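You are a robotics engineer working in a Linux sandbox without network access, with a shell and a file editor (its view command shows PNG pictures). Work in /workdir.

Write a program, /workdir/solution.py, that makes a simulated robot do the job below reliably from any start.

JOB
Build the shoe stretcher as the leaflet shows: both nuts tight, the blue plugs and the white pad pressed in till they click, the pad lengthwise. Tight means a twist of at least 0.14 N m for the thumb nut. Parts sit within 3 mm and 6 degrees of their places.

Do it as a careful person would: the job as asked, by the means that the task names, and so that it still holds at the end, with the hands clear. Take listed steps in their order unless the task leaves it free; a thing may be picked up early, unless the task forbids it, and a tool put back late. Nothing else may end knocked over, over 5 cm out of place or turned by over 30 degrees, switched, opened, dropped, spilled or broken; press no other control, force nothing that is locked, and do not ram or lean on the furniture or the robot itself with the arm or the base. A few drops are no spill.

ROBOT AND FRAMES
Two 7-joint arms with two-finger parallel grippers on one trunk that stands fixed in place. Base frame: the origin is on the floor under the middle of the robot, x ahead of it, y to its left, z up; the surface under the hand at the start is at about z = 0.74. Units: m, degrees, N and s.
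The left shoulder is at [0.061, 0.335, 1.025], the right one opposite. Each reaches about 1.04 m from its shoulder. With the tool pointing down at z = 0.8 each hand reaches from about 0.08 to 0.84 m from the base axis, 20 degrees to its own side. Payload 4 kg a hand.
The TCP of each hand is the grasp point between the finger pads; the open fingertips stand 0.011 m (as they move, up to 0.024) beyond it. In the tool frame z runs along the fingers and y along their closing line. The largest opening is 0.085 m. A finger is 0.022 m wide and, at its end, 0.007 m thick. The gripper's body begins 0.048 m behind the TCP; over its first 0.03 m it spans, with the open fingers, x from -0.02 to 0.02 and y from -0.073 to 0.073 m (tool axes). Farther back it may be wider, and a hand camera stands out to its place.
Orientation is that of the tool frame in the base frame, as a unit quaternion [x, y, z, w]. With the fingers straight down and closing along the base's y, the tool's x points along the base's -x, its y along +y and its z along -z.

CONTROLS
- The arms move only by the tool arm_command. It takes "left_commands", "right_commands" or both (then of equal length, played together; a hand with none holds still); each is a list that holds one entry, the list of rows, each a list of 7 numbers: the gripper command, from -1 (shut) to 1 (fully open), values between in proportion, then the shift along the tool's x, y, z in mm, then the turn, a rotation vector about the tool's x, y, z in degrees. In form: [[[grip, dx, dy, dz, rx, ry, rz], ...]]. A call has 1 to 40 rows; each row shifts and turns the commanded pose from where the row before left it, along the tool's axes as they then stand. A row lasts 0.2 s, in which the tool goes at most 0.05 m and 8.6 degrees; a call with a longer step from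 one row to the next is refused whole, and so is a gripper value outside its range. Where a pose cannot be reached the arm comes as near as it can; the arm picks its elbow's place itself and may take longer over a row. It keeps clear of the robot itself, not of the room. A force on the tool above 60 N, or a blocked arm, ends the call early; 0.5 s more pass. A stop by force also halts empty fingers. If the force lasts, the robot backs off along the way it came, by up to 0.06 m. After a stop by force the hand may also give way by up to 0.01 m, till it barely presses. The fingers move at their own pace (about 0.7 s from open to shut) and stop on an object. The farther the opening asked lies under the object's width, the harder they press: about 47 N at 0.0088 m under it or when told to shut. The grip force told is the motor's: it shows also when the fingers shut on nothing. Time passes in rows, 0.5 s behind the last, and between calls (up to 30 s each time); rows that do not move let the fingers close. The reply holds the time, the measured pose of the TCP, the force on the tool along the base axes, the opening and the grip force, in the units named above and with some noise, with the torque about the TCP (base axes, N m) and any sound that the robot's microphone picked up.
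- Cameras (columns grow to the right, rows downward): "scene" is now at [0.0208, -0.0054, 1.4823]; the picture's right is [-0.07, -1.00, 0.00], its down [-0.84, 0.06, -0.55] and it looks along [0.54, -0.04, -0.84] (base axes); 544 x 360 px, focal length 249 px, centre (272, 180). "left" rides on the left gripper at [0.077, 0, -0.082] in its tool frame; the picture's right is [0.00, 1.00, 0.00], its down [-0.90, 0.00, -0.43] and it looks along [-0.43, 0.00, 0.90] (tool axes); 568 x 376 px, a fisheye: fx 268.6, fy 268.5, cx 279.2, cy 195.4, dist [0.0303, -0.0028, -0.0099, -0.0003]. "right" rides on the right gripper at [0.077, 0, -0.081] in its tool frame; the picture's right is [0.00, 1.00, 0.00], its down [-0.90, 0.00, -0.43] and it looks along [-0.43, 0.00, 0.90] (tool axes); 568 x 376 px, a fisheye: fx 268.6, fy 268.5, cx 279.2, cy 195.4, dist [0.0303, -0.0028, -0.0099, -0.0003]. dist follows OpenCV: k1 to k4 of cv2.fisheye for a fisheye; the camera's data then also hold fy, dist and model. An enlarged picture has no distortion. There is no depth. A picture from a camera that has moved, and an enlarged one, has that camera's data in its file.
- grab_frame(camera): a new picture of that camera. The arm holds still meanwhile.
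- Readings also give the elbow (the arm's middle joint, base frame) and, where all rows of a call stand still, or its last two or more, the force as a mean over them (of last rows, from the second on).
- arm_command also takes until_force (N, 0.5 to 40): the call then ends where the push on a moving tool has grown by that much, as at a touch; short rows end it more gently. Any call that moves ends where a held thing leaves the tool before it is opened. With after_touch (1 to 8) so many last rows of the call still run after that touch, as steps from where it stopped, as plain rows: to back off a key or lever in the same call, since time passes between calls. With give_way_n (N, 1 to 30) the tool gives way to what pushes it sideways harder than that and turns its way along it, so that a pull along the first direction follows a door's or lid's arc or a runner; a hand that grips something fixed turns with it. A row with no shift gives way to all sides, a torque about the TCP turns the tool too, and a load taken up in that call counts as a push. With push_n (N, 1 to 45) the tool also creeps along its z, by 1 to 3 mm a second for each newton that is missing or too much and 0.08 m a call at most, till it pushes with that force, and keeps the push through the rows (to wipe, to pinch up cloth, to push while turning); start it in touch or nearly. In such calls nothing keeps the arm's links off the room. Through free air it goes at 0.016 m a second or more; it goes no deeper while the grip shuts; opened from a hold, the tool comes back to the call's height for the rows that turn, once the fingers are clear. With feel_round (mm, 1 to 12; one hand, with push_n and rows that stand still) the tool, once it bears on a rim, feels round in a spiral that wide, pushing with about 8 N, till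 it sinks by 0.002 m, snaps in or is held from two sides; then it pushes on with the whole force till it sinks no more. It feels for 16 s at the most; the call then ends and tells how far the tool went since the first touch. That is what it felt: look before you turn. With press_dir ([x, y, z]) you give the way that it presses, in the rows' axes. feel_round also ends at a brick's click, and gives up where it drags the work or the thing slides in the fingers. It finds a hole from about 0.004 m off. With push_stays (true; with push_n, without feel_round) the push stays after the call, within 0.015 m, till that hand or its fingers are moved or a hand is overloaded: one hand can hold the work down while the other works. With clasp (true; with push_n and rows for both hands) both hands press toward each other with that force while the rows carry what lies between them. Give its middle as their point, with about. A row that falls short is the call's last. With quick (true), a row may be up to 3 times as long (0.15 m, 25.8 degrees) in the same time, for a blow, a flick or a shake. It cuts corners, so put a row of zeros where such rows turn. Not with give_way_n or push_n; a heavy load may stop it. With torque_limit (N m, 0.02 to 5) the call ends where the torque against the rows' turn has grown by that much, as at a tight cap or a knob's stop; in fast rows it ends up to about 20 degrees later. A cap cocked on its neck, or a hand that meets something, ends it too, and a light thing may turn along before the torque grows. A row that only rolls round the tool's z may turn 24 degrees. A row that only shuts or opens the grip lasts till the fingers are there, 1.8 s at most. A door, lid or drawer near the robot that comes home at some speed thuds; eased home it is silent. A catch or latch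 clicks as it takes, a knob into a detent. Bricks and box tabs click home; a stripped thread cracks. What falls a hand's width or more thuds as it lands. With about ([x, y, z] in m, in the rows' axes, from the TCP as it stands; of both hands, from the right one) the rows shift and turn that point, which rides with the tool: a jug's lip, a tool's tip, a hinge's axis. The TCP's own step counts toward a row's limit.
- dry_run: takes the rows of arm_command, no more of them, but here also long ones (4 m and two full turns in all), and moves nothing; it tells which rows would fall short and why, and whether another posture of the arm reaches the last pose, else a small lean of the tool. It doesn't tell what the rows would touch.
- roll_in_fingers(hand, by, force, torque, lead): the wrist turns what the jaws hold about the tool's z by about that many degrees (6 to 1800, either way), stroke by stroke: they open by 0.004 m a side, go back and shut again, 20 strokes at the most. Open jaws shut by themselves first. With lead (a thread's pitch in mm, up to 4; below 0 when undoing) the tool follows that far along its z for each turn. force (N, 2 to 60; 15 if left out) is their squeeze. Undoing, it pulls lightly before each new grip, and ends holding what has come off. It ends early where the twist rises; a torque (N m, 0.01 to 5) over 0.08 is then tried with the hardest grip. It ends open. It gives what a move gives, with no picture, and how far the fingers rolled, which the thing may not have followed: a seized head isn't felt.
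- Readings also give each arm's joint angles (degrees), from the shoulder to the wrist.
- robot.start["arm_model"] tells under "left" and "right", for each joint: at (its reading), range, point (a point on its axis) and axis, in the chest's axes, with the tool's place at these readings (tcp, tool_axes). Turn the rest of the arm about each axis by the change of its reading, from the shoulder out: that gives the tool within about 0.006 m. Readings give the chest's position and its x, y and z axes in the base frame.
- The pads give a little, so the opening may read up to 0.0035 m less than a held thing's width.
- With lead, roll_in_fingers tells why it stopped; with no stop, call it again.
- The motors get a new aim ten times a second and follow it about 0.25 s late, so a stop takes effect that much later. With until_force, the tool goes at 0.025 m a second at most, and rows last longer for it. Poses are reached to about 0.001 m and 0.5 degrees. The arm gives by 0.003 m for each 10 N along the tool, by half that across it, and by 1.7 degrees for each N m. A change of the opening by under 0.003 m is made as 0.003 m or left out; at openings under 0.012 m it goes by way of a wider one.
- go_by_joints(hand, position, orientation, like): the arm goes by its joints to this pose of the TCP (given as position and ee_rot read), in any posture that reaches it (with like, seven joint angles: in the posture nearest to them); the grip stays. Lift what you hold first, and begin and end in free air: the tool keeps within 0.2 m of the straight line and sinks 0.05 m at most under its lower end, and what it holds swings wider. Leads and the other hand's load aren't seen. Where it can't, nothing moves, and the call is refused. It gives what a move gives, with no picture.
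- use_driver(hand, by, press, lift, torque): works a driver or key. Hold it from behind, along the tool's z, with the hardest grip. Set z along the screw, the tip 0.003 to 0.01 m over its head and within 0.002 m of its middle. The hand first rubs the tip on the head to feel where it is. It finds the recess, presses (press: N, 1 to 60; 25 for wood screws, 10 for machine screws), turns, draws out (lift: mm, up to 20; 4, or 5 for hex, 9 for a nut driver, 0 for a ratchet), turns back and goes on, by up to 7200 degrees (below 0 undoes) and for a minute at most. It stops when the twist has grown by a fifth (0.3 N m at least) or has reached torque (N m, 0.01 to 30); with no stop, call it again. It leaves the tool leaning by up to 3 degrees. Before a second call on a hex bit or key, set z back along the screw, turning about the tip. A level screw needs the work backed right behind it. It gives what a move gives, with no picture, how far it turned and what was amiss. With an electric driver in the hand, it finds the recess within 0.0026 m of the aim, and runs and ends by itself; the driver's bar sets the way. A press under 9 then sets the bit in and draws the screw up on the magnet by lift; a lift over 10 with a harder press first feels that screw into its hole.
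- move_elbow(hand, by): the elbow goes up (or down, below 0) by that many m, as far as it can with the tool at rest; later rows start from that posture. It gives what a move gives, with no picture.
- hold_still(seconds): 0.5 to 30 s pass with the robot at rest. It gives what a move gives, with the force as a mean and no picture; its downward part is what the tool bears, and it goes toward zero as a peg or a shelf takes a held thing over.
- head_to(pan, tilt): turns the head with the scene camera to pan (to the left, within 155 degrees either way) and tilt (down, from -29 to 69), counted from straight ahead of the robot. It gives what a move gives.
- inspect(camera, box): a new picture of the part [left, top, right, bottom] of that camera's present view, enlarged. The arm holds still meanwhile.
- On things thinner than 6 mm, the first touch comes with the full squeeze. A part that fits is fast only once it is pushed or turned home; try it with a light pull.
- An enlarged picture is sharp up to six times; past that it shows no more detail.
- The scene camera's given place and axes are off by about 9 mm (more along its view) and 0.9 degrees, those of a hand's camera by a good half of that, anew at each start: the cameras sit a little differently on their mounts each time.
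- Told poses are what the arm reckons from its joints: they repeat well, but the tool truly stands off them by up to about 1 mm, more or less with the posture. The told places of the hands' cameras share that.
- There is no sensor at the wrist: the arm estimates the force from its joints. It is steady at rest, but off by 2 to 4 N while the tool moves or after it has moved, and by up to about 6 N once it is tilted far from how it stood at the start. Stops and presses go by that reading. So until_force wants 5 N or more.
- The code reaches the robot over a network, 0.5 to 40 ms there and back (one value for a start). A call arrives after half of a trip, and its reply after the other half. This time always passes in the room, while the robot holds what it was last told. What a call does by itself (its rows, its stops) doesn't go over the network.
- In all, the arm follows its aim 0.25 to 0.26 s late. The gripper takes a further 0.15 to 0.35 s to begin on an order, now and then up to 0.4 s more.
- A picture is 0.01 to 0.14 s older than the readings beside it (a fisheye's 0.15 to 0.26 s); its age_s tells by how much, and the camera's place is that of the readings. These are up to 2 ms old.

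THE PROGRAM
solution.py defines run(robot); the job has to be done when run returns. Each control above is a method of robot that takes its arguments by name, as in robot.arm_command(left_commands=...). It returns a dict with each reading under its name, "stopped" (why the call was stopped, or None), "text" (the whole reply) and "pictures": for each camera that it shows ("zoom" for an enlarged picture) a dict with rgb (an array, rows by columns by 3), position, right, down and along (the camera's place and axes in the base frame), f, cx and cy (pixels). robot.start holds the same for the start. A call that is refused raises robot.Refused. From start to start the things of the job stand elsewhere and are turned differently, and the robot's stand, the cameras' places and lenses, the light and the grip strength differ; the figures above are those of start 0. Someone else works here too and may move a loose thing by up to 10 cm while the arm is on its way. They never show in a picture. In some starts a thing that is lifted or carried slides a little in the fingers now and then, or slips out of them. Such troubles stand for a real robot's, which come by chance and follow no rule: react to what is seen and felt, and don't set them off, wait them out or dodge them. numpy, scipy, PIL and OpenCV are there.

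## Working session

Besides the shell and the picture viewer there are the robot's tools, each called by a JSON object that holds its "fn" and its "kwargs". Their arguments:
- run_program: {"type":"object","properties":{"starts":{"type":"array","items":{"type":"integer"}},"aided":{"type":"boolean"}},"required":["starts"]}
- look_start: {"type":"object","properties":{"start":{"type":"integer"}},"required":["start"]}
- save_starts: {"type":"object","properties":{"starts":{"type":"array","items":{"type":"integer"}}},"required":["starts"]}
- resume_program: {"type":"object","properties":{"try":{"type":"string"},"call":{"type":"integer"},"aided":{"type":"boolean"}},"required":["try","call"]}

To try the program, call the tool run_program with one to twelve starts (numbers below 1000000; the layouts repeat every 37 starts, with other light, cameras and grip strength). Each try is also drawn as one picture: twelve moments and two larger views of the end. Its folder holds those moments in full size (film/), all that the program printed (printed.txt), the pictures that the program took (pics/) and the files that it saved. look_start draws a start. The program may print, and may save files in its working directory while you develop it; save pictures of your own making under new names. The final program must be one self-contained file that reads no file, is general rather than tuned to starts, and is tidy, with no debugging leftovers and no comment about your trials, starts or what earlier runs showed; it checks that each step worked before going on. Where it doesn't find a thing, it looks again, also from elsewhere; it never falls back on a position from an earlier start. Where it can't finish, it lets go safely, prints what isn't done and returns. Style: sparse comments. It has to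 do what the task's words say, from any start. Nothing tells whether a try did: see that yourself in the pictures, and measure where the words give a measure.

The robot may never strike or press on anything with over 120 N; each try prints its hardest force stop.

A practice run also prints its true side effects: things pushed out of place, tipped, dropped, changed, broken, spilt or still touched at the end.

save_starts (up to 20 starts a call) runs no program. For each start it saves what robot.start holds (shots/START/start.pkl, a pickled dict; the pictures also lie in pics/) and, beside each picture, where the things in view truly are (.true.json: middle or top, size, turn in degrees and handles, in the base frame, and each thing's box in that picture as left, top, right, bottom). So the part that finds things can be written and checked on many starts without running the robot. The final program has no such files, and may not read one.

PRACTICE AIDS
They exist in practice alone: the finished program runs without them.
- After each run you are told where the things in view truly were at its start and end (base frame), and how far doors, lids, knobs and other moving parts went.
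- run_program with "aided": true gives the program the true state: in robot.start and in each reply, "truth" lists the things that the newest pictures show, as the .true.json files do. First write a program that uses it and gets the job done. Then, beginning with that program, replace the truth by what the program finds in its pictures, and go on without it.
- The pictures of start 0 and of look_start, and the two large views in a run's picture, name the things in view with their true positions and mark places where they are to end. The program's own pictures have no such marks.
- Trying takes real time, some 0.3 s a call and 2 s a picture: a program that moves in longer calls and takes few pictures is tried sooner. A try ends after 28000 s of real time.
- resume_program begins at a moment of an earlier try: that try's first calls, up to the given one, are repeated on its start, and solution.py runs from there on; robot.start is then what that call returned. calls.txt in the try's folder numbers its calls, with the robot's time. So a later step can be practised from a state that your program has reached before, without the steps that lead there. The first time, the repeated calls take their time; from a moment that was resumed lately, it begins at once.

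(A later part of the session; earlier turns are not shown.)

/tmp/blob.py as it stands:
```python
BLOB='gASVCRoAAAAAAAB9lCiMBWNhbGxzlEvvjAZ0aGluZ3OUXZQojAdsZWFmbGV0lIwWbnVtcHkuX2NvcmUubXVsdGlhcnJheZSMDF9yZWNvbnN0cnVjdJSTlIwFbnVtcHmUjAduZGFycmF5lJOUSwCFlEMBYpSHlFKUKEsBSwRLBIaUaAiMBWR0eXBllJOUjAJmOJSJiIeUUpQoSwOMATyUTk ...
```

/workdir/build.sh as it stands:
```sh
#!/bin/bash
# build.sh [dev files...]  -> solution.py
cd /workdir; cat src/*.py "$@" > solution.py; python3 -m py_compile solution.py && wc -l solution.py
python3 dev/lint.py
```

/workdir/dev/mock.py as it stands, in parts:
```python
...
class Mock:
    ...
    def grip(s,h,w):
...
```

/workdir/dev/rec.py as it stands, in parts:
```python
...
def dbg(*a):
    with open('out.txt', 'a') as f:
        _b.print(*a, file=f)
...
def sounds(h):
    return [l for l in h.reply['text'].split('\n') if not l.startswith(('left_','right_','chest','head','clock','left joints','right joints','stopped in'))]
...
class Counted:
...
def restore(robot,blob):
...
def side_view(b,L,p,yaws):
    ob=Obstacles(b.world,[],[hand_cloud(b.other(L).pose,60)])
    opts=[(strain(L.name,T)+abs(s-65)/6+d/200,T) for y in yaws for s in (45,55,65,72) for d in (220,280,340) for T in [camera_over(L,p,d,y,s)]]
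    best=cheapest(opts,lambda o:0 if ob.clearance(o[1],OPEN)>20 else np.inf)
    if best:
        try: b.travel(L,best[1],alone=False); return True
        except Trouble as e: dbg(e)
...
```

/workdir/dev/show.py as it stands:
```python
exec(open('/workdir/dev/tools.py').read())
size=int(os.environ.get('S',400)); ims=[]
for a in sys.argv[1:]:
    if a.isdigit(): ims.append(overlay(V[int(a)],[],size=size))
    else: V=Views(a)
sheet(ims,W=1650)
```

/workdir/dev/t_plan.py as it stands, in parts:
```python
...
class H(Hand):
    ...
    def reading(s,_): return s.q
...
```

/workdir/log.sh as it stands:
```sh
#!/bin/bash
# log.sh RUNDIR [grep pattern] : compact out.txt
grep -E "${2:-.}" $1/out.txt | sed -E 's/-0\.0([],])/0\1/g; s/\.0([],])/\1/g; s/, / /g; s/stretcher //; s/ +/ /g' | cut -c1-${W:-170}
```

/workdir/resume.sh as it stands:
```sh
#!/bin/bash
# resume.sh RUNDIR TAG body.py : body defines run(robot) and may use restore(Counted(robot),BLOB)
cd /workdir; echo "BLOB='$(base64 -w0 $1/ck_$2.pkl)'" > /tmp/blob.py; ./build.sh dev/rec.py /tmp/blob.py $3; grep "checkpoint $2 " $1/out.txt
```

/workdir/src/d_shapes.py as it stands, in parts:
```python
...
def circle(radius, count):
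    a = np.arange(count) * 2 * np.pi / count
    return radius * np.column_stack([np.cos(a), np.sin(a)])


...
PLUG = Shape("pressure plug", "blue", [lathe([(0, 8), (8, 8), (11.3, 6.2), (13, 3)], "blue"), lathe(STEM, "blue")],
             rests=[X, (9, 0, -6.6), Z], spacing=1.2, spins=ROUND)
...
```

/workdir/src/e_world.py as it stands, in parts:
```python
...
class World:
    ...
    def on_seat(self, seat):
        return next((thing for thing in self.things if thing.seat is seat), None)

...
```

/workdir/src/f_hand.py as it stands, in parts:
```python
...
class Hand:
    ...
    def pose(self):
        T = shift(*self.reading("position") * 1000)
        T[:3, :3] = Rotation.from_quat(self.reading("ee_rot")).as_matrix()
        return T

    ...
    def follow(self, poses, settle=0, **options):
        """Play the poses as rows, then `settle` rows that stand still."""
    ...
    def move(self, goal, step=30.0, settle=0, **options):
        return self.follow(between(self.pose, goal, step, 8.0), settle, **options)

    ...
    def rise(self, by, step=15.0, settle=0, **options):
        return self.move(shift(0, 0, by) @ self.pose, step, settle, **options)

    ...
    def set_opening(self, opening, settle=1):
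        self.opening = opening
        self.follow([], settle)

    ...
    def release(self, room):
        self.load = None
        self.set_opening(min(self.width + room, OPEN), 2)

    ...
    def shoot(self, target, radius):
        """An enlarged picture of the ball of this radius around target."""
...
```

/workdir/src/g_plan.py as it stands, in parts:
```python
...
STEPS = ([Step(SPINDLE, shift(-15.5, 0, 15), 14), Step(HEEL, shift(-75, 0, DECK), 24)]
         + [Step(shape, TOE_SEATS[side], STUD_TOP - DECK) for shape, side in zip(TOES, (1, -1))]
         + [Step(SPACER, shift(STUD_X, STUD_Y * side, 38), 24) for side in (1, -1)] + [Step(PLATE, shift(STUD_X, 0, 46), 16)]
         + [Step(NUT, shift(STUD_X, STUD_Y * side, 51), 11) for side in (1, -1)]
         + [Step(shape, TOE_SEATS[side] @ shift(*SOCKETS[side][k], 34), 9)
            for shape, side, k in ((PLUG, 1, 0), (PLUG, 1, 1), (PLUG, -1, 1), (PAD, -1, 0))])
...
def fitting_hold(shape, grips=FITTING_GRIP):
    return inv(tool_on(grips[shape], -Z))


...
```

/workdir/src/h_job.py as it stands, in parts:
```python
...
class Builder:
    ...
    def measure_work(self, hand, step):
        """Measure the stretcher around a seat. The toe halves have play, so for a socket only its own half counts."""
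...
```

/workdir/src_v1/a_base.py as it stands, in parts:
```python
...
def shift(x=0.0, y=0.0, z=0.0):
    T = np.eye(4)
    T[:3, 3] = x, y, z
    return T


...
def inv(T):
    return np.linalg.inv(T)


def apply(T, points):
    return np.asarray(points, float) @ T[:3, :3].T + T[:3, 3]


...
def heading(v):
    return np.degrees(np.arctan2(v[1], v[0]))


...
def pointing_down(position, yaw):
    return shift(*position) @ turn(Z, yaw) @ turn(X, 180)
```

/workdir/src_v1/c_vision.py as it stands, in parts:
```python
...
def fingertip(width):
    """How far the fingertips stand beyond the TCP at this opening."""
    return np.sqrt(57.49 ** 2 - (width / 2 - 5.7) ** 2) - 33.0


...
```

```bash
cd /workdir && ./log.sh runs/035_start2 | grep -v travel | sed -n '/checkpoint 9 /,$p' | cut -c1-150
```

```text
== checkpoint 9 call 446 1781s
 as thought 1.0
confirm pressure plug 95 [0.8 0.4 -0.1 0 0 2.3] 1.0
pick right pressure plug [ 590.98 -520.07 748. ] lean 0.0 pass 14 [-0.7 0.2 0.4 0.1 0 -0.3] None
pass 97 [0.7 0.7 0 0 0 0] 1.0 [-0. 0. -1.] [-0. -1. -0.]
both 15.5 4.7 [-0.2 1. 1.8] [-0.2 0 0.7 0.1 -0.1 0]
hold pressure plug 98 kept [-0.4 0 0.1 0 0 -0.3] 1.0 slid [-1.8 -0.1 2 0 4.9 -0.1] 1.0
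work 99 [1.1 0.9 0 0 0 -3.3] 0.91
aimed (0 0) [-1.3 0. ]
 press 16 808.0 [-4.1 1.5 16. ] []
 >> left arm_command heard: snap [484. 2. 804.] 1351.0
 press 23 803.6 [-5.4 2.6 22.1] ['heard: snap']
work 100 [1.1 -0.2 0 0 0 0.5] 0.93
height 100 [-0.1 0.2 -0.5 0 0 -0.2] 1.0 2.3 1.0
== checkpoint 10 call 478 1875s
 as thought 1.0
confirm pressure plug 101 [-1.1 1.3 0.2 0 0 0.3] 1.0
pick left pressure plug [ 376.79 -189.49 747.98] lean 0.0 pass 14 [-0.9 0.2 -0.6 0.2 0.4 0.3] None
pass 103 [0.4 0.7 -0.5 0 0 0] 1.0 [ 0. -0.7 -0.7] [ 0.7 0.5 -0.5]
both 15.8 4.7 [-3.6 -1.4 -0.2] [0.1 0 -0.4 -0.2 0.3 -0.1]
hold pressure plug 104 kept [-0.1 0 0 0 0 0.6] 1.0 slid [-0.1 0.1 -0.1 0 -0.2 0.1] 1.0
work 105 [-0.2 -3 0 0 0 0.4] 0.95
aimed (0 0) [0. 0.]
 press 16 808.6 [-2.4 -1.5 14.7] []
 press 23 807.0 [-3.6 -0.6 23.4] []
 press 30 802.2 [-4.5 -1.3 30.9] []
 press 38 801.8 [-4.8 -4.2 37.7] []
 press 45 801.3 [-6.8 -6.4 44.9] []
work 106 [2 -0.5 0 0 0 1.9] 0.88
height 106 [-0.5 -0.6 1.3 0 0 0.1] 1.0 2.6 1.0
 press 20 818.4 [-1.6 -2.5 19.3] []
 press 32 818.2 [-3.5 -4.9 31.5] []
 press 45 816.1 [-4.9 -9.2 44.7] []
pressed pressure plug 0.5 False
== checkpoint 11 call 519 2012s
 as thought 1.0
confirm pressure plug 107 [-0.4 0.4 0.2 0 0 0.2] 1.0
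pick right pressure plug [ 420.27 -332.34 748. ] lean 0.0 pass 14 [0.6 0.8 -0.7 0 0 -0.1] None
pass 109 [0 0.5 0.1 0 0 0] 1.0 [-0. 0. -1.] [ 0. -1. 0.]
both 15.5 4.7 [-0.4 1.9 0.2] [-0.2 -0.3 0.8 -0.4 0.2 -0.1]
hold pressure plug 110 kept [0 0 0.2 0 0 -0.3] 1.0 slid [0.5 0 -0.2 0 -6.8 0.1] 1.0
work 111 [2 4.2 0 0 0 0.5] 0.95
aimed (0 0) [-1.3 0. ]
 press 16 807.8 [-1.7 2.3 15.2] []
 >> left arm_command heard: snap [435. -36. 803.] 1506.5
 press 23 802.9 [-4.1 2.7 22.7] ['heard: snap']
work 112 [1.2 -0.4 0 0 0 0.6] 0.94
height 112 [0.1 0.2 -0.6 0 0 -0.1] 1.0 2.1 0.96
== checkpoint 12 call 551 2107s
 as thought 1.0
confirm instep pad 113 [0 1.3 -0.4 0 0 0] 1.0
pick right instep pad [ 574.45 -287.24 751.75] lean 0.0 pass 14 [0.4 0.1 -0.3 -0.3 -0.4 -0.1] None
hold instep pad 114 kept [0.5 0 -0.1 0 0 -0.3] 0.9 slid [-7.5 -0.9 -0.5 0.1 4.4 0.3] 0.6
pass 115 [0 0.9 -0.1 0 0 0.5] 1.0 [ 0. 1. -0.] [ 0. -1. -0.]
both 18.700000000000003 4.7 [-0.2 0.1 1.4] [0 0 -0.5 0.1 0.1 -0.1]
hold instep pad 116 kept [-0.1 0 0.2 0 0 -0.7] 0.94 slid [0 0 0.1 0 0.3 -0.7] 0.97
work 117 [0 -0.1 0 0 0 0] 0.93
aimed (0 0) [-1.3 0. ]
 press 16 805.0 [-2.9 2.1 16. ] []
 >> left arm_command heard: snap [431. 6. 804.] 1583.8
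 press 23 803.8 [-4.3 2.6 22.1] ['heard: snap']
work 118 [0.4 0.3 0 0 0 0.1] 0.95
height 118 [0 0.3 -0.3 0 0 -0.6] 1.0 1.5 0.97
```

View /workdir/runs/035_start13/film.png

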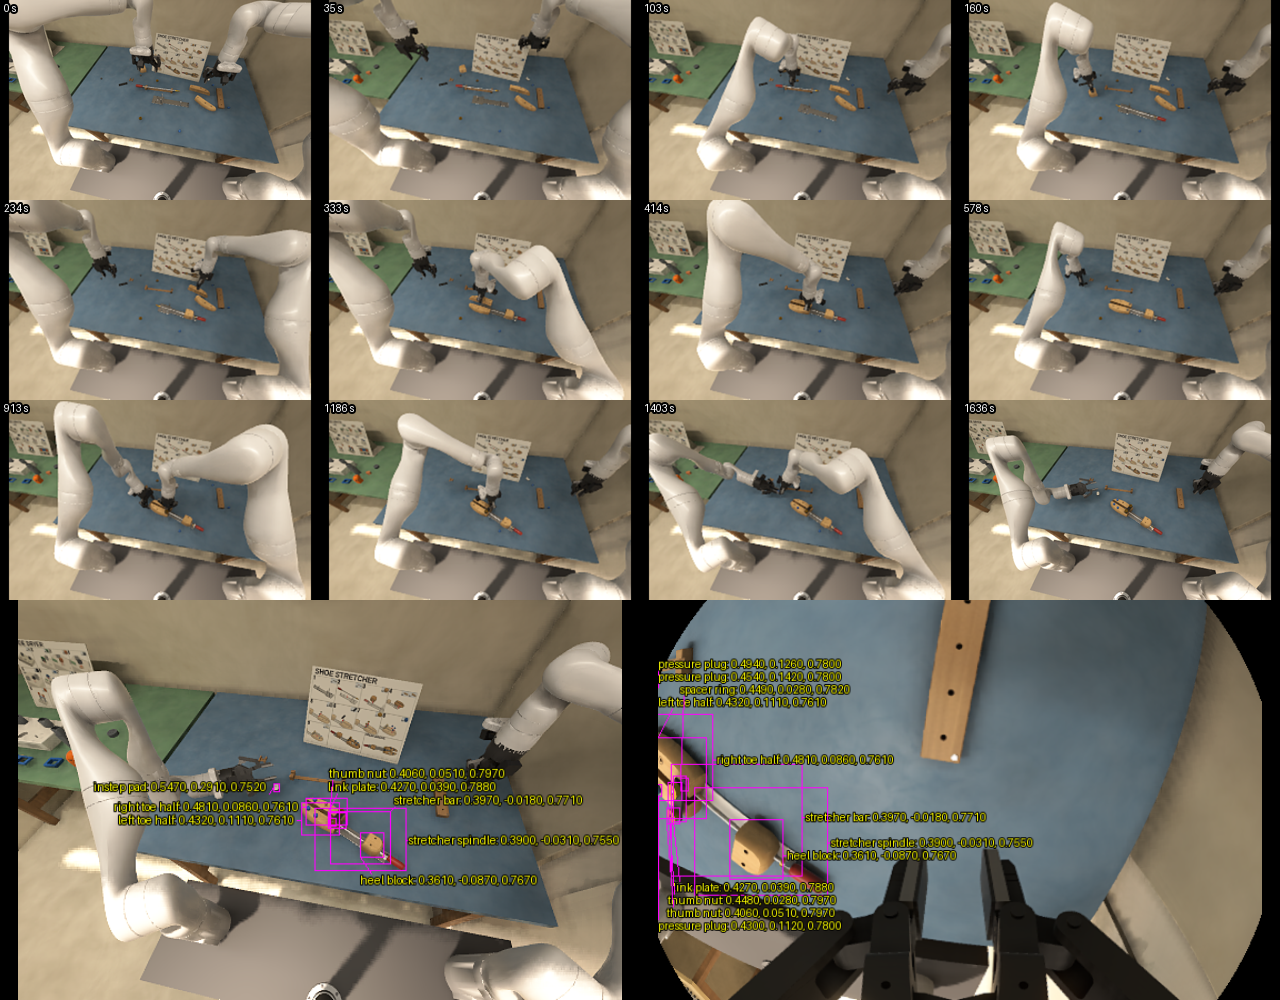

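```bash
cd /workdir && S=500 python3 dev/show.py runs/035_start2 103 104 106 111 112 118; sed -n '500,519p' runs/035_start2/calls.txt | cut -c1-200
```

```text
500 1408.0 s arm_command
501 1409.0 s arm_command
502 1409.9 s arm_command
503 1410.8 s arm_command
504 1417.3 s arm_command
505 1419.3 s arm_command
506 1421.2 s arm_command
507 1423.1 s arm_command
508 1425.0 s arm_command
509 1427.0 s arm_command
510 1429.1 s arm_command
511 1430.9 s arm_command
512 1430.9 s inspect
513 1432.4 s arm_command
514 1433.2 s arm_command
515 1434.5 s arm_command
516 1436.4 s arm_command
517 1438.3 s arm_command
518 1440.3 s arm_command
519 1441.6 s arm_command
```

View /workdir/v/a.png

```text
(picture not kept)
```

```bash
cd /workdir
for d in runs/033_start4 runs/035_start1 runs/035_start13 runs/032*; do echo $d; ./log.sh $d '^ +press |checkpoint (9|10|11|12) |pressed' | sed -n '/checkpoint 9 /,$p' | sed -E "s/== checkpoint ([0-9]+).*/\n#\1/; s/ press //; s/\[\]//; s/heard: //" | tr '\n' ';' | sed 's/;;/\n/g'; echo; done; ./log.sh runs/035_start1 'pressed'; ./log.sh runs/035_start2 pressed;  ./log.sh runs/035_start13 pressed
```

```text
runs/033_start4
;#9;16 807.8 [-3.4 -4.1 15.7] ;23 803.3 [-6.7 -4.7 23.5] ['snap']
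#10;16 808.8 [-3.6 3.3 16.4] ;23 807.9 [-3.4 4.5 23.1] ;30 800.9 [-4.7 5.3 29.8] ['snap']
#11;16 808.9 [-1.7 4.2 17. ] ;23 807.4 [-1.5 4.8 22.1] ;30 801.8 [-2.9 4.1 27. ] ['snap']
#12;16 806.9 [-1.9 5.1 15.7] ;23 806.5 [-3.2 6.8 23.3] ;30 801.1 [ 3. 9.4 30.1] ;38 801.0 [ 0.4 11.1 38.4] ;45 801.0 [-1.3 11.5 45.6] ;20 817.0 [-3.4 5.6 19.6] ;32 816.0 [-4.1 8.8 31.6] ['snap'];
runs/035_start1
;#9;16 808.5 [-2.5 -3.2 15.3] ;23 803.7 [-4.7 -3.5 23.2] ['snap']
#10;16 808.5 [-4. 0. 15.6] ;23 804.2 [-5.7 1.9 22.9] ['snap']
#11;16 808.9 [-4. -0.3 16.1] ;23 804.7 [-5.8 1.2 22. ] ['snap']
#12;16 804.9 [-5. 0.9 17. ] ;23 804.0 [-6.1 1. 21.9] ;30 802.3 [-6.7 2.8 28.6] ['snap'];
runs/035_start13
;#9;16 808.7 [-3. 3.7 17.1] ;23 807.8 [-4.4 5. 23. ] ;30 801.6 [-6.6 4.7 31.1] ['snap']
#10;16 808.0 [-3.9 2.7 15.7] ;23 803.3 [-5. 3.5 22.2] ['snap']
#11;16 808.8 [-3.3 -5.4 16. ] ;23 807.0 [-3.6 -6.8 22.3] ;30 801.1 [-4.4 -5.9 29.7] ['snap']
#12;
runs/032_start0
;#9;16 808.5 [-2.5 2.9 16.6] ;23 807.4 [-3.8 3.9 22.7] ;30 802.4 [-4.3 4.6 28.5] ['snap']
#10;16 807.0 [-2.6 2.9 15.5] ;23 802.8 [-2.9 4.1 22.2] ['snap']
#11;16 806.9 [-1.4 2.7 15.5] ;23 802.8 [-1.7 4.2 22.3] ['snap']
#12;16 811.7 [-2.1 2.3 16.3] ;16 803.8 [-0.8 2.3 16.7] ;23 803.6 [-2.2 3.8 22.4] ;30 802.7 [-4.1 5.8 29.9] ['snap'];
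pressed spindle -1.1 False
pressed left toe half -0.8 False
pressed right toe half -0.9 False
pressed left toe half -1.1 False
pressed right toe half -0.8 False
pressed pressure plug 0.5 False
pressed left toe half -0.5 False
pressed right toe half -0.5 False
```

```bash
cd /workdir && sed -i 's/ob.clearance(o\[1\],OPEN)/ob.clearance(L,o[1],OPEN)/' dev/rec.py && cat > dev/x_plug.py <<'E'
def run(robot):
    b=restore(Counted(robot),BLOB)
    L,R=b.hands; step=STEPS[10]; thing=b.world.on_seat(step.seat)
    b.measure_work(R,step)
    p=apply(thing.pose,[0,0,5])
    side_view(b,L,p,range(0,360,15))
    L.shoot(p,30)
    T = pointing_down(apply(thing.pose, (0,0,13)) + fingertip(0) * Z, heading(R.pose[:3, 0]))
    R.move(shift(0,0,20)@T,settle=1)
    R.move(shift(0,0,-1)@T,2,1,until_force=7)
    dbg('touch',R.level-T[2,3],R.reading('force'))
    for f in (10,20,30,45,45):
        R.follow([],7,push_n=f,push_stays=True); dbg(f,round(R.level-T[2,3],1),R.reading('force'),sounds(R))
        if f in (10,45): L.shoot(p,30)
    ring=circle(1.0,8); P=R.pose
    R.follow([shift(x,y)@P for x,y in (*ring,*ring)]+[P],2,push_n=40); dbg('wiggle',round(R.level-T[2,3],1),R.reading('force'),sounds(R))
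    R.rise(30,settle=2)
    L.shoot(p,30)
E
./resume.sh runs/035_start2 11 dev/x_plug.py
```

```text
1922 solution.py
== checkpoint 11 call 519 2012s
```

{"fn": "resume_program", "kwargs": {"try": "runs/035_start2", "call": 519}}

```text
start 2: the program ran to its end; ended at 1468 s after 16 calls; force stops 0; side effects: none; picture: runs/036_start2/film.png
truly, at the start (base frame, m): stretcher bar middle [0.46, 0.119, 0.771], turned -39.0 degrees; stretcher spindle middle [0.666, 0.05, 0.76], turned -90.0 degrees; left toe half middle [0.796, -0.205, 0.757], turned -94.0 degrees; right toe half middle [0.653, -0.268, 0.757], turned -90.0 degrees; heel block middle [0.827, 0.31, 0.763], turned -41.0 degrees; link plate middle [0.648, 0.287, 0.742], turned -25.0 degrees; spacer ring middle [0.724, 0.119, 0.744], turned 170.0 degrees; spacer ring middle [0.519, 0.374, 0.744], turned 177.0 degrees; thumb nut middle [0.722, 0.075, 0.746], turned -50.0 degrees; thumb nut middle [0.819, 0.211, 0.746], turned -39.0 degrees; pressure plug middle [0.59, -0.519, 0.748], turned 123.0 degrees; pressure plug middle [0.378, -0.189, 0.748], turned 102.0 degrees; pressure plug middle [0.42, -0.332, 0.748], turned 86.0 degrees; instep pad middle [0.574, -0.287, 0.752], turned -140.0 degrees
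truly, at the end (base frame, m): stretcher bar middle [0.462, 0.135, 0.771], turned -93.0 degrees; stretcher spindle middle [0.463, 0.15, 0.755], turned -93.0 degrees; left toe half middle [0.484, 0.002, 0.761], turned -91.0 degrees; right toe half middle [0.43, 0.005, 0.761], turned -91.0 degrees; heel block middle [0.466, 0.213, 0.767], turned -93.0 degrees; link plate middle [0.459, 0.07, 0.788], turned 87.0 degrees; spacer ring middle [0.435, 0.071, 0.782], turned -149.0 degrees; spacer ring middle [0.483, 0.068, 0.782], turned 66.0 degrees; thumb nut middle [0.483, 0.068, 0.797], turned 157.0 degrees; thumb nut middle [0.435, 0.071, 0.797], turned -174.0 degrees; pressure plug middle [0.486, 0.002, 0.78], turned 99.0 degrees; pressure plug middle [0.477, -0.036, 0.784], turned 100.0 degrees; pressure plug middle [0.42, -0.332, 0.748], turned 86.0 degrees; instep pad middle [0.574, -0.287, 0.752], turned -140.0 degrees
```

```bash
cd /workdir; ./log.sh runs/036_start2; S=480 python3 dev/show.py runs/036_start2 2 3 4
```

```text
work 1 [1 -0.2 0 0 0 0.8] 0.79
 travel left [-0.8 0.2 -0.5 0.4 -0.2 -0.2] [-39. 93. -56. 69. -18. 80. 123.] [-26. 80. -24. 70. -47. 92. 142.]
touch 3.976313336772364 [-0.4 0.2 1.8]
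10 3.7 [-0.6 -0.4 9.2] []
20 2.9 [-0.9 -1.7 20.3] []
30 2.5 [-2.2 -3.5 29. ] []
45 0.1 [-5.7 -9.9 45.8] []
45 -0.0 [-5.6 -8.6 45.6] []
wiggle -0.0 [-2.9 -7.5 39.7] []
```

View /workdir/v/a.png

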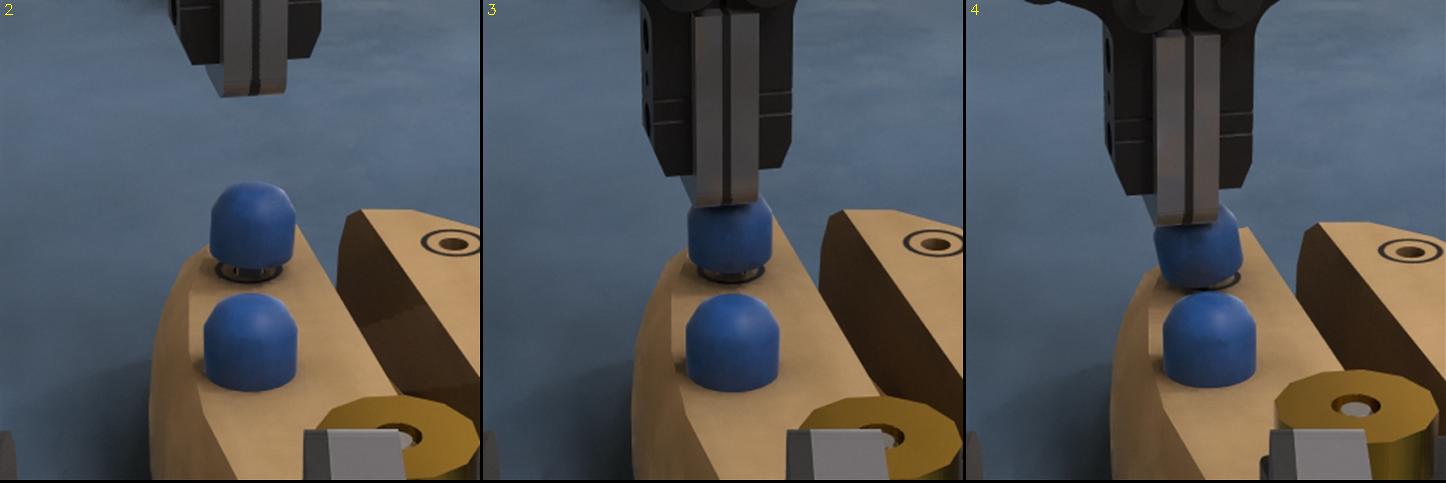

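```bash
cd /workdir
cat > dev/x_plug.py <<'E'
def run(robot):
    b=restore(Counted(robot),BLOB)
    L,R=b.hands; step=STEPS[10]; thing=b.world.on_seat(step.seat)
    R.set_opening(30,2)
    b.measure_work(R,step)
    p=apply(thing.pose,[0,0,5])
    side_view(b,L,p,range(0,360,15))
    R.set_opening(12,2)
    T = pointing_down(apply(thing.pose, (0,0,11.4)) + fingertip(12) * Z, heading(R.pose[:3, 0]))
    R.move(shift(0,0,20)@T,settle=1)
    R.move(shift(0,0,8)@T,settle=1)
    R.move(shift(0,0,-1)@T,2,1,until_force=7)
    def say(t): dbg(t,(R.pose-T)[:3,3].round(1),R.reading('force'),R.width,sounds(R))
    say('touch')
    for f in (10,15,20,24,28,32,36,40,45):
        P=T.copy(); P[2,3]=R.level
        R.follow([P],5,push_n=f,push_stays=True); say(f)
        if f in (10,28,45) or R.snapped: L.shoot(p,30)
        if R.snapped: break
    R.rise(30,settle=2); say('up')
E
./resume.sh runs/035_start2 11 dev/x_plug.py
```

```text
1924 solution.py
== checkpoint 11 call 519 2012s
```

{"fn": "resume_program", "kwargs": {"try": "runs/035_start2", "call": 519}}

```text
start 2: the program ran to its end; ended at 1473 s after 20 calls; force stops 0; side effects: st left is still touched; st plug1 is still touched; picture: runs/037_start2/film.png
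truly, at the start (base frame, m): stretcher bar middle [0.46, 0.119, 0.771], turned -39.0 degrees; stretcher spindle middle [0.666, 0.05, 0.76], turned -90.0 degrees; left toe half middle [0.796, -0.205, 0.757], turned -94.0 degrees; right toe half middle [0.653, -0.268, 0.757], turned -90.0 degrees; heel block middle [0.827, 0.31, 0.763], turned -41.0 degrees; link plate middle [0.648, 0.287, 0.742], turned -25.0 degrees; spacer ring middle [0.724, 0.119, 0.744], turned 170.0 degrees; spacer ring middle [0.519, 0.374, 0.744], turned 177.0 degrees; thumb nut middle [0.722, 0.075, 0.746], turned -50.0 degrees; thumb nut middle [0.819, 0.211, 0.746], turned -39.0 degrees; pressure plug middle [0.59, -0.519, 0.748], turned 123.0 degrees; pressure plug middle [0.378, -0.189, 0.748], turned 102.0 degrees; pressure plug middle [0.42, -0.332, 0.748], turned 86.0 degrees; instep pad middle [0.574, -0.287, 0.752], turned -140.0 degrees
truly, at the end (base frame, m): stretcher bar middle [0.461, 0.132, 0.771], turned -95.0 degrees; stretcher spindle middle [0.463, 0.148, 0.755], turned -95.0 degrees; left toe half middle [0.478, -0.001, 0.761], turned -94.0 degrees; right toe half middle [0.424, 0.004, 0.761], turned -93.0 degrees; heel block middle [0.469, 0.21, 0.767], turned -95.0 degrees; link plate middle [0.456, 0.067, 0.788], turned 84.0 degrees; spacer ring middle [0.432, 0.069, 0.782], turned -151.0 degrees; spacer ring middle [0.48, 0.065, 0.782], turned 64.0 degrees; thumb nut middle [0.48, 0.065, 0.797], turned 154.0 degrees; thumb nut middle [0.432, 0.069, 0.797], turned -176.0 degrees; pressure plug middle [0.481, -0.001, 0.78], turned 97.0 degrees; pressure plug middle [0.47, -0.039, 0.782], turned 97.0 degrees; pressure plug middle [0.42, -0.332, 0.748], turned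 86.0 degrees; instep pad middle [0.574, -0.287, 0.752], turned -140.0 degrees
```

```bash
cd /workdir; ./log.sh runs/037_start2
```

```text
work 1 [0.7 0.3 0 0 0 0.5] 0.87
 travel left [-0.9 0.2 -0.9 0.1 -0.1 -0.2] [-39. 93. -56. 69. -18. 80. 123.] [-26. 80. -24. 70. -47. 92. 142.]
touch [0.2 0. 3.1] [0.8 1.4 0.4] 11.9 []
10 [-0.8 1.4 2. ] [-2.8 0. 11.6] 12.200000000000001 []
15 [0.8 1.2 2.1] [-2.9 1.3 14.8] 12.200000000000001 []
20 [1. 1.1 1.7] [-3.3 2.3 20.9] 12.200000000000001 []
24 [0.3 1.2 1. ] [-3.8 2.1 23.7] 12.200000000000001 []
28 [ 0.6 -1.3 -1.1] [-5.6 0.6 26.9] 12.200000000000001 []
32 [ 0.7 -0.9 -1.6] [-6.2 -1.9 32. ] 13.0 []
36 [ 1.6 -0.5 -12.5] [-3.5 -3.4 35.3] 15.5 []
40 [ 1.7 -0.5 -12.7] [-2.6 -5.5 40.7] 15.5 []
45 [ 1.7 -0.4 -12.8] [-1.3 -6.6 45.1] 15.5 []
up [ -6. -1.4 -11.8] [ 1.7 1.5 -5.8] 15.5 []
```

```bash
cd /workdir && S=480 python3 dev/show.py runs/037_start2 2 3 4
```

```text
(no output)
```

View /workdir/v/a.png

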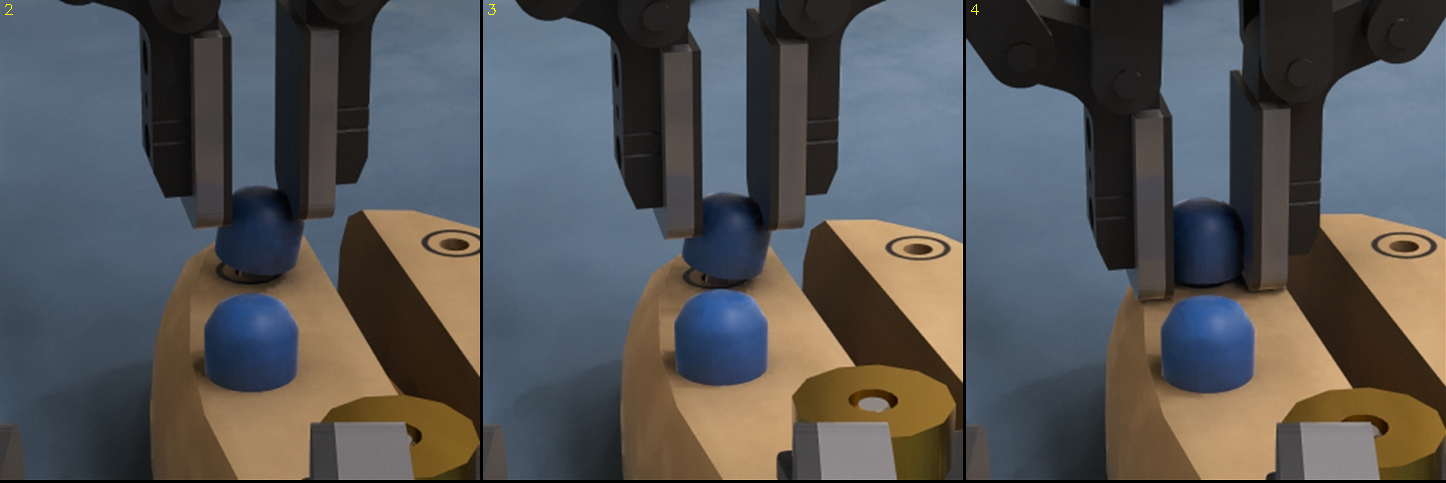

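```bash
cd /workdir && cat > dev/x_plug.py <<'E'
def run(robot):
    b=restore(Counted(robot),BLOB)
    L,R=b.hands; step=STEPS[10]; thing=b.world.on_seat(step.seat)
    R.set_opening(30,2)
    b.measure_work(R,step)
    p=apply(thing.pose,[0,0,5])
    side_view(b,L,p,range(0,360,15))
    T = pointing_down((thing.pose@inv(fitting_hold(PLUG)))[:3,3], heading(R.pose[:3, 0]))
    def say(t): dbg(t,(R.pose-T)[:3,3].round(1),R.reading('force'),round(R.width,1),R.reading('grip_force'),sounds(R))
    for trial,op in enumerate((7,0)):
        R.opening=24
        R.move(shift(0,0,20)@T,settle=1)
        R.move(shift(0,0,4)@T,4,settle=1)
        R.set_opening(op,3); say('grip')
        L.shoot(p,22)
        for f in (10,16,19,21,23,25,27,29,31):
            R.follow([],7,push_n=f); say(f)
            if f in (21,25) or R.snapped: L.shoot(p,22)
            if R.snapped or R.level<T[2,3]-1.5: break
        L.shoot(p,22)
        if R.snapped: break
        R.release(8)
    for k in range(12):
        R.rise(1.5,settle=1); say('pull')
    L.shoot(p,22)
E
./resume.sh runs/035_start2 11 dev/x_plug.py
```

```text
1929 solution.py
== checkpoint 11 call 519 2012s
```

{"fn": "resume_program", "kwargs": {"try": "runs/035_start2", "call": 519}}

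```text
start 2: the program ran to its end; ended at 1499 s after 46 calls; force stops 0; side effects: st plug1 is still touched; picture: runs/038_start2/film.png
truly, at the start (base frame, m): stretcher bar middle [0.46, 0.119, 0.771], turned -39.0 degrees; stretcher spindle middle [0.666, 0.05, 0.76], turned -90.0 degrees; left toe half middle [0.796, -0.205, 0.757], turned -94.0 degrees; right toe half middle [0.653, -0.268, 0.757], turned -90.0 degrees; heel block middle [0.827, 0.31, 0.763], turned -41.0 degrees; link plate middle [0.648, 0.287, 0.742], turned -25.0 degrees; spacer ring middle [0.724, 0.119, 0.744], turned 170.0 degrees; spacer ring middle [0.519, 0.374, 0.744], turned 177.0 degrees; thumb nut middle [0.722, 0.075, 0.746], turned -50.0 degrees; thumb nut middle [0.819, 0.211, 0.746], turned -39.0 degrees; pressure plug middle [0.59, -0.519, 0.748], turned 123.0 degrees; pressure plug middle [0.378, -0.189, 0.748], turned 102.0 degrees; pressure plug middle [0.42, -0.332, 0.748], turned 86.0 degrees; instep pad middle [0.574, -0.287, 0.752], turned -140.0 degrees
truly, at the end (base frame, m): stretcher bar middle [0.461, 0.134, 0.772], turned -93.0 degrees; stretcher spindle middle [0.462, 0.15, 0.756], turned -93.0 degrees; left toe half middle [0.483, 0.002, 0.763], turned -91.0 degrees; right toe half middle [0.429, 0.004, 0.762], turned -91.0 degrees; heel block middle [0.465, 0.212, 0.768], turned -93.0 degrees; link plate middle [0.457, 0.069, 0.79], turned 87.0 degrees; spacer ring middle [0.434, 0.07, 0.783], turned -149.0 degrees; spacer ring middle [0.482, 0.068, 0.784], turned 66.0 degrees; thumb nut middle [0.481, 0.068, 0.799], turned 157.0 degrees; thumb nut middle [0.433, 0.07, 0.798], turned -174.0 degrees; pressure plug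 middle [0.485, 0.002, 0.782], turned 99.0 degrees; pressure plug middle [0.476, -0.036, 0.783], turned 99.0 degrees; instep pad middle [0.574, -0.287, 0.752], turned -140.0 degrees
```

```bash
cd /workdir; ./log.sh runs/038_start2
```

```text
work 1 [0.7 0.3 0 0 0 0.5] 0.87
 travel left [-1.1 -0.1 -1 0.2 -0.1 -0.3] [-39. 93. -56. 69. -18. 80. 123.] [-26. 80. -24. 70. -47. 92. 142.]
grip [0.5 0.9 3.6] [-0.4 0.1 0.8] 15.5 32.3 []
10 [0.7 0.9 3.6] [-2.2 -1.5 9.7] 15.5 32.5 []
16 [1.1 0.9 3.5] [-4.1 -2.9 17. ] 15.5 32.5 []
19 [1.4 1. 3.5] [-3.3 -3.2 18.2] 15.5 32.4 []
21 [1.9 1.4 3.4] [-4.1 -3.7 21.7] 15.5 32.5 []
23 [2.3 1.6 3.1] [-3.4 -2.7 22.7] 15.5 32.6 []
25 [2.4 2.8 2.2] [-3.9 -1.8 25.4] 15.5 32.3 []
27 [ 2.9 2.9 -2.2] [-3.4 -2.4 27.4] 15.5 31.4 []
grip [0.5 0. 4.7] [ 2.9 0.3 -0.4] 15.8 49.1 []
10 [0.6 0.1 4.7] [-0.5 -1.9 10.3] 15.8 48.9 []
16 [0.8 0.2 4.5] [-0.5 -2.9 15.3] 15.8 48.8 []
19 [1.3 0.5 4.4] [-1.2 -2.1 18.3] 15.5 48.1 []
21 [1.6 0.6 4.2] [-0.9 -2.6 21.7] 15.5 49.2 []
23 [1.8 0.7 4.2] [-1.1 -2.9 23.1] 15.5 48.6 []
25 [2.1 0.9 3.6] [-1.3 -3.2 25. ] 15.5 48.8 []
 >> right arm_command heard: snap [479. -36. 804.] 1487.2
27 [2.3 0.8 0. ] [-1.8 -4.1 28.1] 15.5 48.6 ['heard: snap']
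pull [1.9 0.8 0. ] [-0.8 -3.5 25.2] 15.5 49.0 []
pull [2. 0.9 0. ] [-0.3 -3.2 23.5] 15.5 49.6 []
pull [2. 1. 0.] [ 0.6 -2.5 19.8] 15.5 48.8 []
pull [2. 1. 0.] [ 1.1 -2.1 18.1] 15.5 48.8 []
pull [2. 1. 0.] [ 2. -1.4 14.3] 15.5 48.9 []
pull [2. 1. 0.] [ 2.6 -0.9 12.5] 15.5 49.1 []
pull [2. 1.1 0.1] [ 3.6 -0.1 8.9] 15.5 48.7 []
pull [1.9 1.1 0.1] [4. 0.3 7.1] 15.5 48.6 []
pull [1.3 0.8 0.2] [4.3 0.8 3.6] 15.5 48.7 []
pull [0.8 0.6 0.2] [3.7 2. 2.1] 15.5 49.1 []
pull [-0.6 0.1 0.3] [0.7 2.5 0.2] 15.5 49.2 []
pull [-0. 0.1 2.6] [ 1.2 1.6 -0.9] 15.5 49.1 []
```

```bash
cd /workdir
./log.sh runs/035_start2 | grep -v travel | sed -n '/checkpoint 2 /,/checkpoint 4 /p' | sed 's/ toe half//; s/hold //' | grep -v 'as thought' | cut -c1-130
```

```text
== checkpoint 2 call 95 182s
confirm left 28 [-0.5 0.5 0 0 0 -0.5] 1.0
pick right left [ 796.33 -204.71 757.12] lean 11.0 carry 14 [-0.4 0.3 0.3 0.2 0.1 0] None
left 29 kept [0.6 1.4 0 0 0 -0.9] 0.97 slid [0.5 1.4 -0.1 0.1 -0.3 -0.9] 0.98
confirm left 30 [0.1 -0.8 -0.2 -0.1 -0.1 0] 0.99
pick right left [ 510.38 -210.49 757.1 ] lean 0.0 fit 14 [-0.9 0.1 0 -0.1 0.2 0.1] None
left 31 kept [0.7 0.1 0 0 0 0] 0.98 slid [0.7 0.1 0 0 0 0] 0.98
work 32 [0 -4.2 0 0 0 -0.1] 1.0
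aimed (0 0) [0. 0.]
 sinks -0.4 [ 0.6 -0.6 -0.3]
left 33 kept [0 0 0 0 0 0] 0.98 slid [0 0 0 0 0 0] 0.98
 sinks -0.0 [ 1.5 0.2 -0.4]
left 34 kept [0 0 0 0 0 0] 0.98 slid [0.1 0 0 0 0.1 0] 0.98
 lowered -1.8 [1.3 1. 0.1] []
seated [-0.2 -0.3 6.2] [-0.4 -0.2 0.1] [-1. 1.3 0.1] 
work 35 [0.2 -0.1 0 0 0 0.1] 0.98
height 35 [-0.4 -0.1 -0.1 0 -0.3 0.1] 0.81 5.8 0.7
 press 12 801.7 [-2.4 -1.8 12.3] []
 press 16 801.7 [-3.9 -3.1 17.4] []
pressed left -1.1 False
== checkpoint 3 call 138 285s
confirm right 36 [0.4 1 -0.1 0 0 0.2] 0.91
pick right right [ 653.45 -268.7 757.08] lean 0.0 fit 14 [1 0.3 -0.5 0.3 -0.3 0.2] None
right 37 kept [-2.4 0.2 0 0 0 -1.2] 0.55 slid [-2.7 -0.3 1.6 0 0.5 -0.6] 0.94
work 38 [-0.2 -0.2 0 0 0 -0.1] 0.96
aimed (0 0) [0. 0.]
 sinks -0.3 [ 1.3 -0.2 -0.9]
right 39 kept [0 0 0 0 0 0] 0.96 slid [0.1 0 -0.2 -0.1 0.1 0] 0.96
 sinks 0.2 [-0.6 -2.1 3.4]
right 40 kept [0.8 0.4 0 0 0 -1.5] 0.23 slid [-0.6 -0.2 -0.5 -0.1 6.6 -0.3] 0.91
seated [ 0.4 0.2 39.2] [-0.4 0.1 0.1] [ 2.1 -0.6 3.4] 
!! TROUBLE 1 the right sticks on its pins 158
right 41 kept [-0.2 0 0 0 0.1 -0.1] 0.89 slid [0.4 0 -0.4 -0.2 0.6 0] 0.98
searched; missing []
confirm right 42 [0.9 2.6 -0.7 0 -0.1 -0.3] 0.93
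pick left right [571.69 -26.94 756.98] lean 0.0 fit 14 [0.4 0.3 0 -0.2 0 -0.1] None
right 43 kept [-1.6 0 0 0 0 0] 0.94 slid [-1.9 -0.1 0.4 0 -0.1 0] 0.94
work 44 [0.3 2.7 0 0 0 0.1] 0.9
aimed (0 0) [0. 0.]
 sinks -0.5 [-0.3 -2.1 2.4]
right 45 kept [-1.3 -0.3 0 0 0 -2.1] 0.4 slid [-0.7 -0.4 -0.2 0 8.3 -0.6] 0.93
right 46 kept [0 0 0 0 0 0] 0.96 slid [0.2 0.1 -0.2 -0.1 0.2 0] 0.96
work 47 [-0.1 0.3 0 0 0 0] 0.92
aimed (1.3 0) [0. 0.]
 sinks -0.3 [ 0.3 -2.2 3.1]
right 48 kept [-1 -0.3 0 0 0 -1.6] 0.32 slid [-1 -0.3 -0.2 -0.1 7.3 -0.2] 0.91
right 49 kept [0 0 0 0 0 0] 0.89 slid [0.1 0 -0.1 -0.1 0.1 0] 0.9
work 50 [-0.1 -0.2 -0.1 0 0 0.1] 0.91
aimed (-1.3 0) [0. 0.]
 sinks 0.5 [ 0.5 -2.9 2.8]
right 51 kept [-0.7 -0.2 0 0 0 -1] 0.41 slid [-1.5 -0.3 0.8 0 4.1 -0.3] 0.85
 sinks -0.6 [-0.8 -1. 3.5]
right 52 kept [-1.4 -0.1 0 0 0 -0.8] 0.15 slid [-2.7 0.2 -0.1 0.2 12.8 -1.2] 0.76
seated [-0.1 -0.3 38.4] [0.3 0.5 0. ] [ 1. -0.8 3.5] 
!! TROUBLE 2 the right sticks on its pins 207
right 53 kept [0 0 0 0 0 -0.1] 0.73 slid [0.1 0 -0.1 0 0.1 -0.2] 0.74
searched; missing []
confirm right 54 [1.3 7.5 0.5 0.1 0.1 -1.8] 0.97
pick left right [571.23 -22.73 756.96] lean 0.0 fit 14 [-0.8 -0.1 -0.6 0 0.1 -0.1] None
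right 55 kept [-2.1 0.1 0 0 -0.1 -0.2] 0.96 slid [-2.2 0 0 0.1 -0.2 -0.2] 0.96
work 56 [0.2 0 0 0 0 0] 0.93
aimed (0 0) [-0.65 0. ]
 sinks -0.2 [ 0. -1.8 0.5]
right 57 kept [0 0 0 0 0 0] 0.93 slid [0 0 0 0.1 -0.1 -0.1] 0.93
 sinks -0.0 [ 0.2 -4. 3.4]
right 58 kept [-1.4 -0.3 0 0 0 -1.9] 0.45 slid [-0.4 -0.4 -0.5 0 7.3 -0.4] 0.96
seated [ 0.9 0.7 39. ] [ 0.4 -0. -0.3] [4. 0.2 3.4] 
!! TROUBLE 3 the right sticks on its pins 233
right 59 kept [-0.1 0 0 0 0 0] 0.97 slid [0.2 0 -0.3 -0.1 0.2 0] 0.98
searched; missing []
confirm right 60 [0.9 -0.6 0.2 0.1 -0.1 -0.1] 0.93
pick right right [570.52 -30.8 757.13] lean 0.0 fit 14 [0.4 0 -0.2 0.4 -0.3 0.1] None
right 61 kept [0.7 0 0 0 -0.1 0.1] 0.94 slid [0.6 0 0.1 0.1 -0.4 0.1] 0.93
work 62 [0.1 -0.3 0 0 0 -0.3] 0.96
aimed (0 0) [0. 0.]
 sinks 0.0 [ 0.4 -0.6 0.1]
right 63 kept [0 0 0 0 -0.1 0] 0.96 slid [0 0 0 0 -0.2 0] 0.96
 sinks 0.2 [ 0.3 -0.3 0.4]
right 64 kept [0 0 0 0 0 0] 0.96 slid [-0.1 0 0.1 0 -0.1 0] 0.97
 lowered -1.3 [-0.2 -0.3 0.1] []
seated [-0.5 0.2 6.7] [0.3 0.4 0.3] [ 0.3 -0.2 0.1] 
work 65 [0.3 0.2 0 0 0 0.6] 0.79
height 65 [-0.4 0.1 0 0.1 -0.2 -0.4] 0.81 8.5 0.72
 press 12 801.8 [-2.8 -3.6 11.8] []
 press 16 801.8 [-3.6 -4.5 15.3] []
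pressed right -0.8 False
== checkpoint 4 call 270 621s
```

```bash
cd /workdir; S=400 python3 dev/show.py runs/035_start2 37 39 40 44 45 57 63 64
```

```text
(no output)
```

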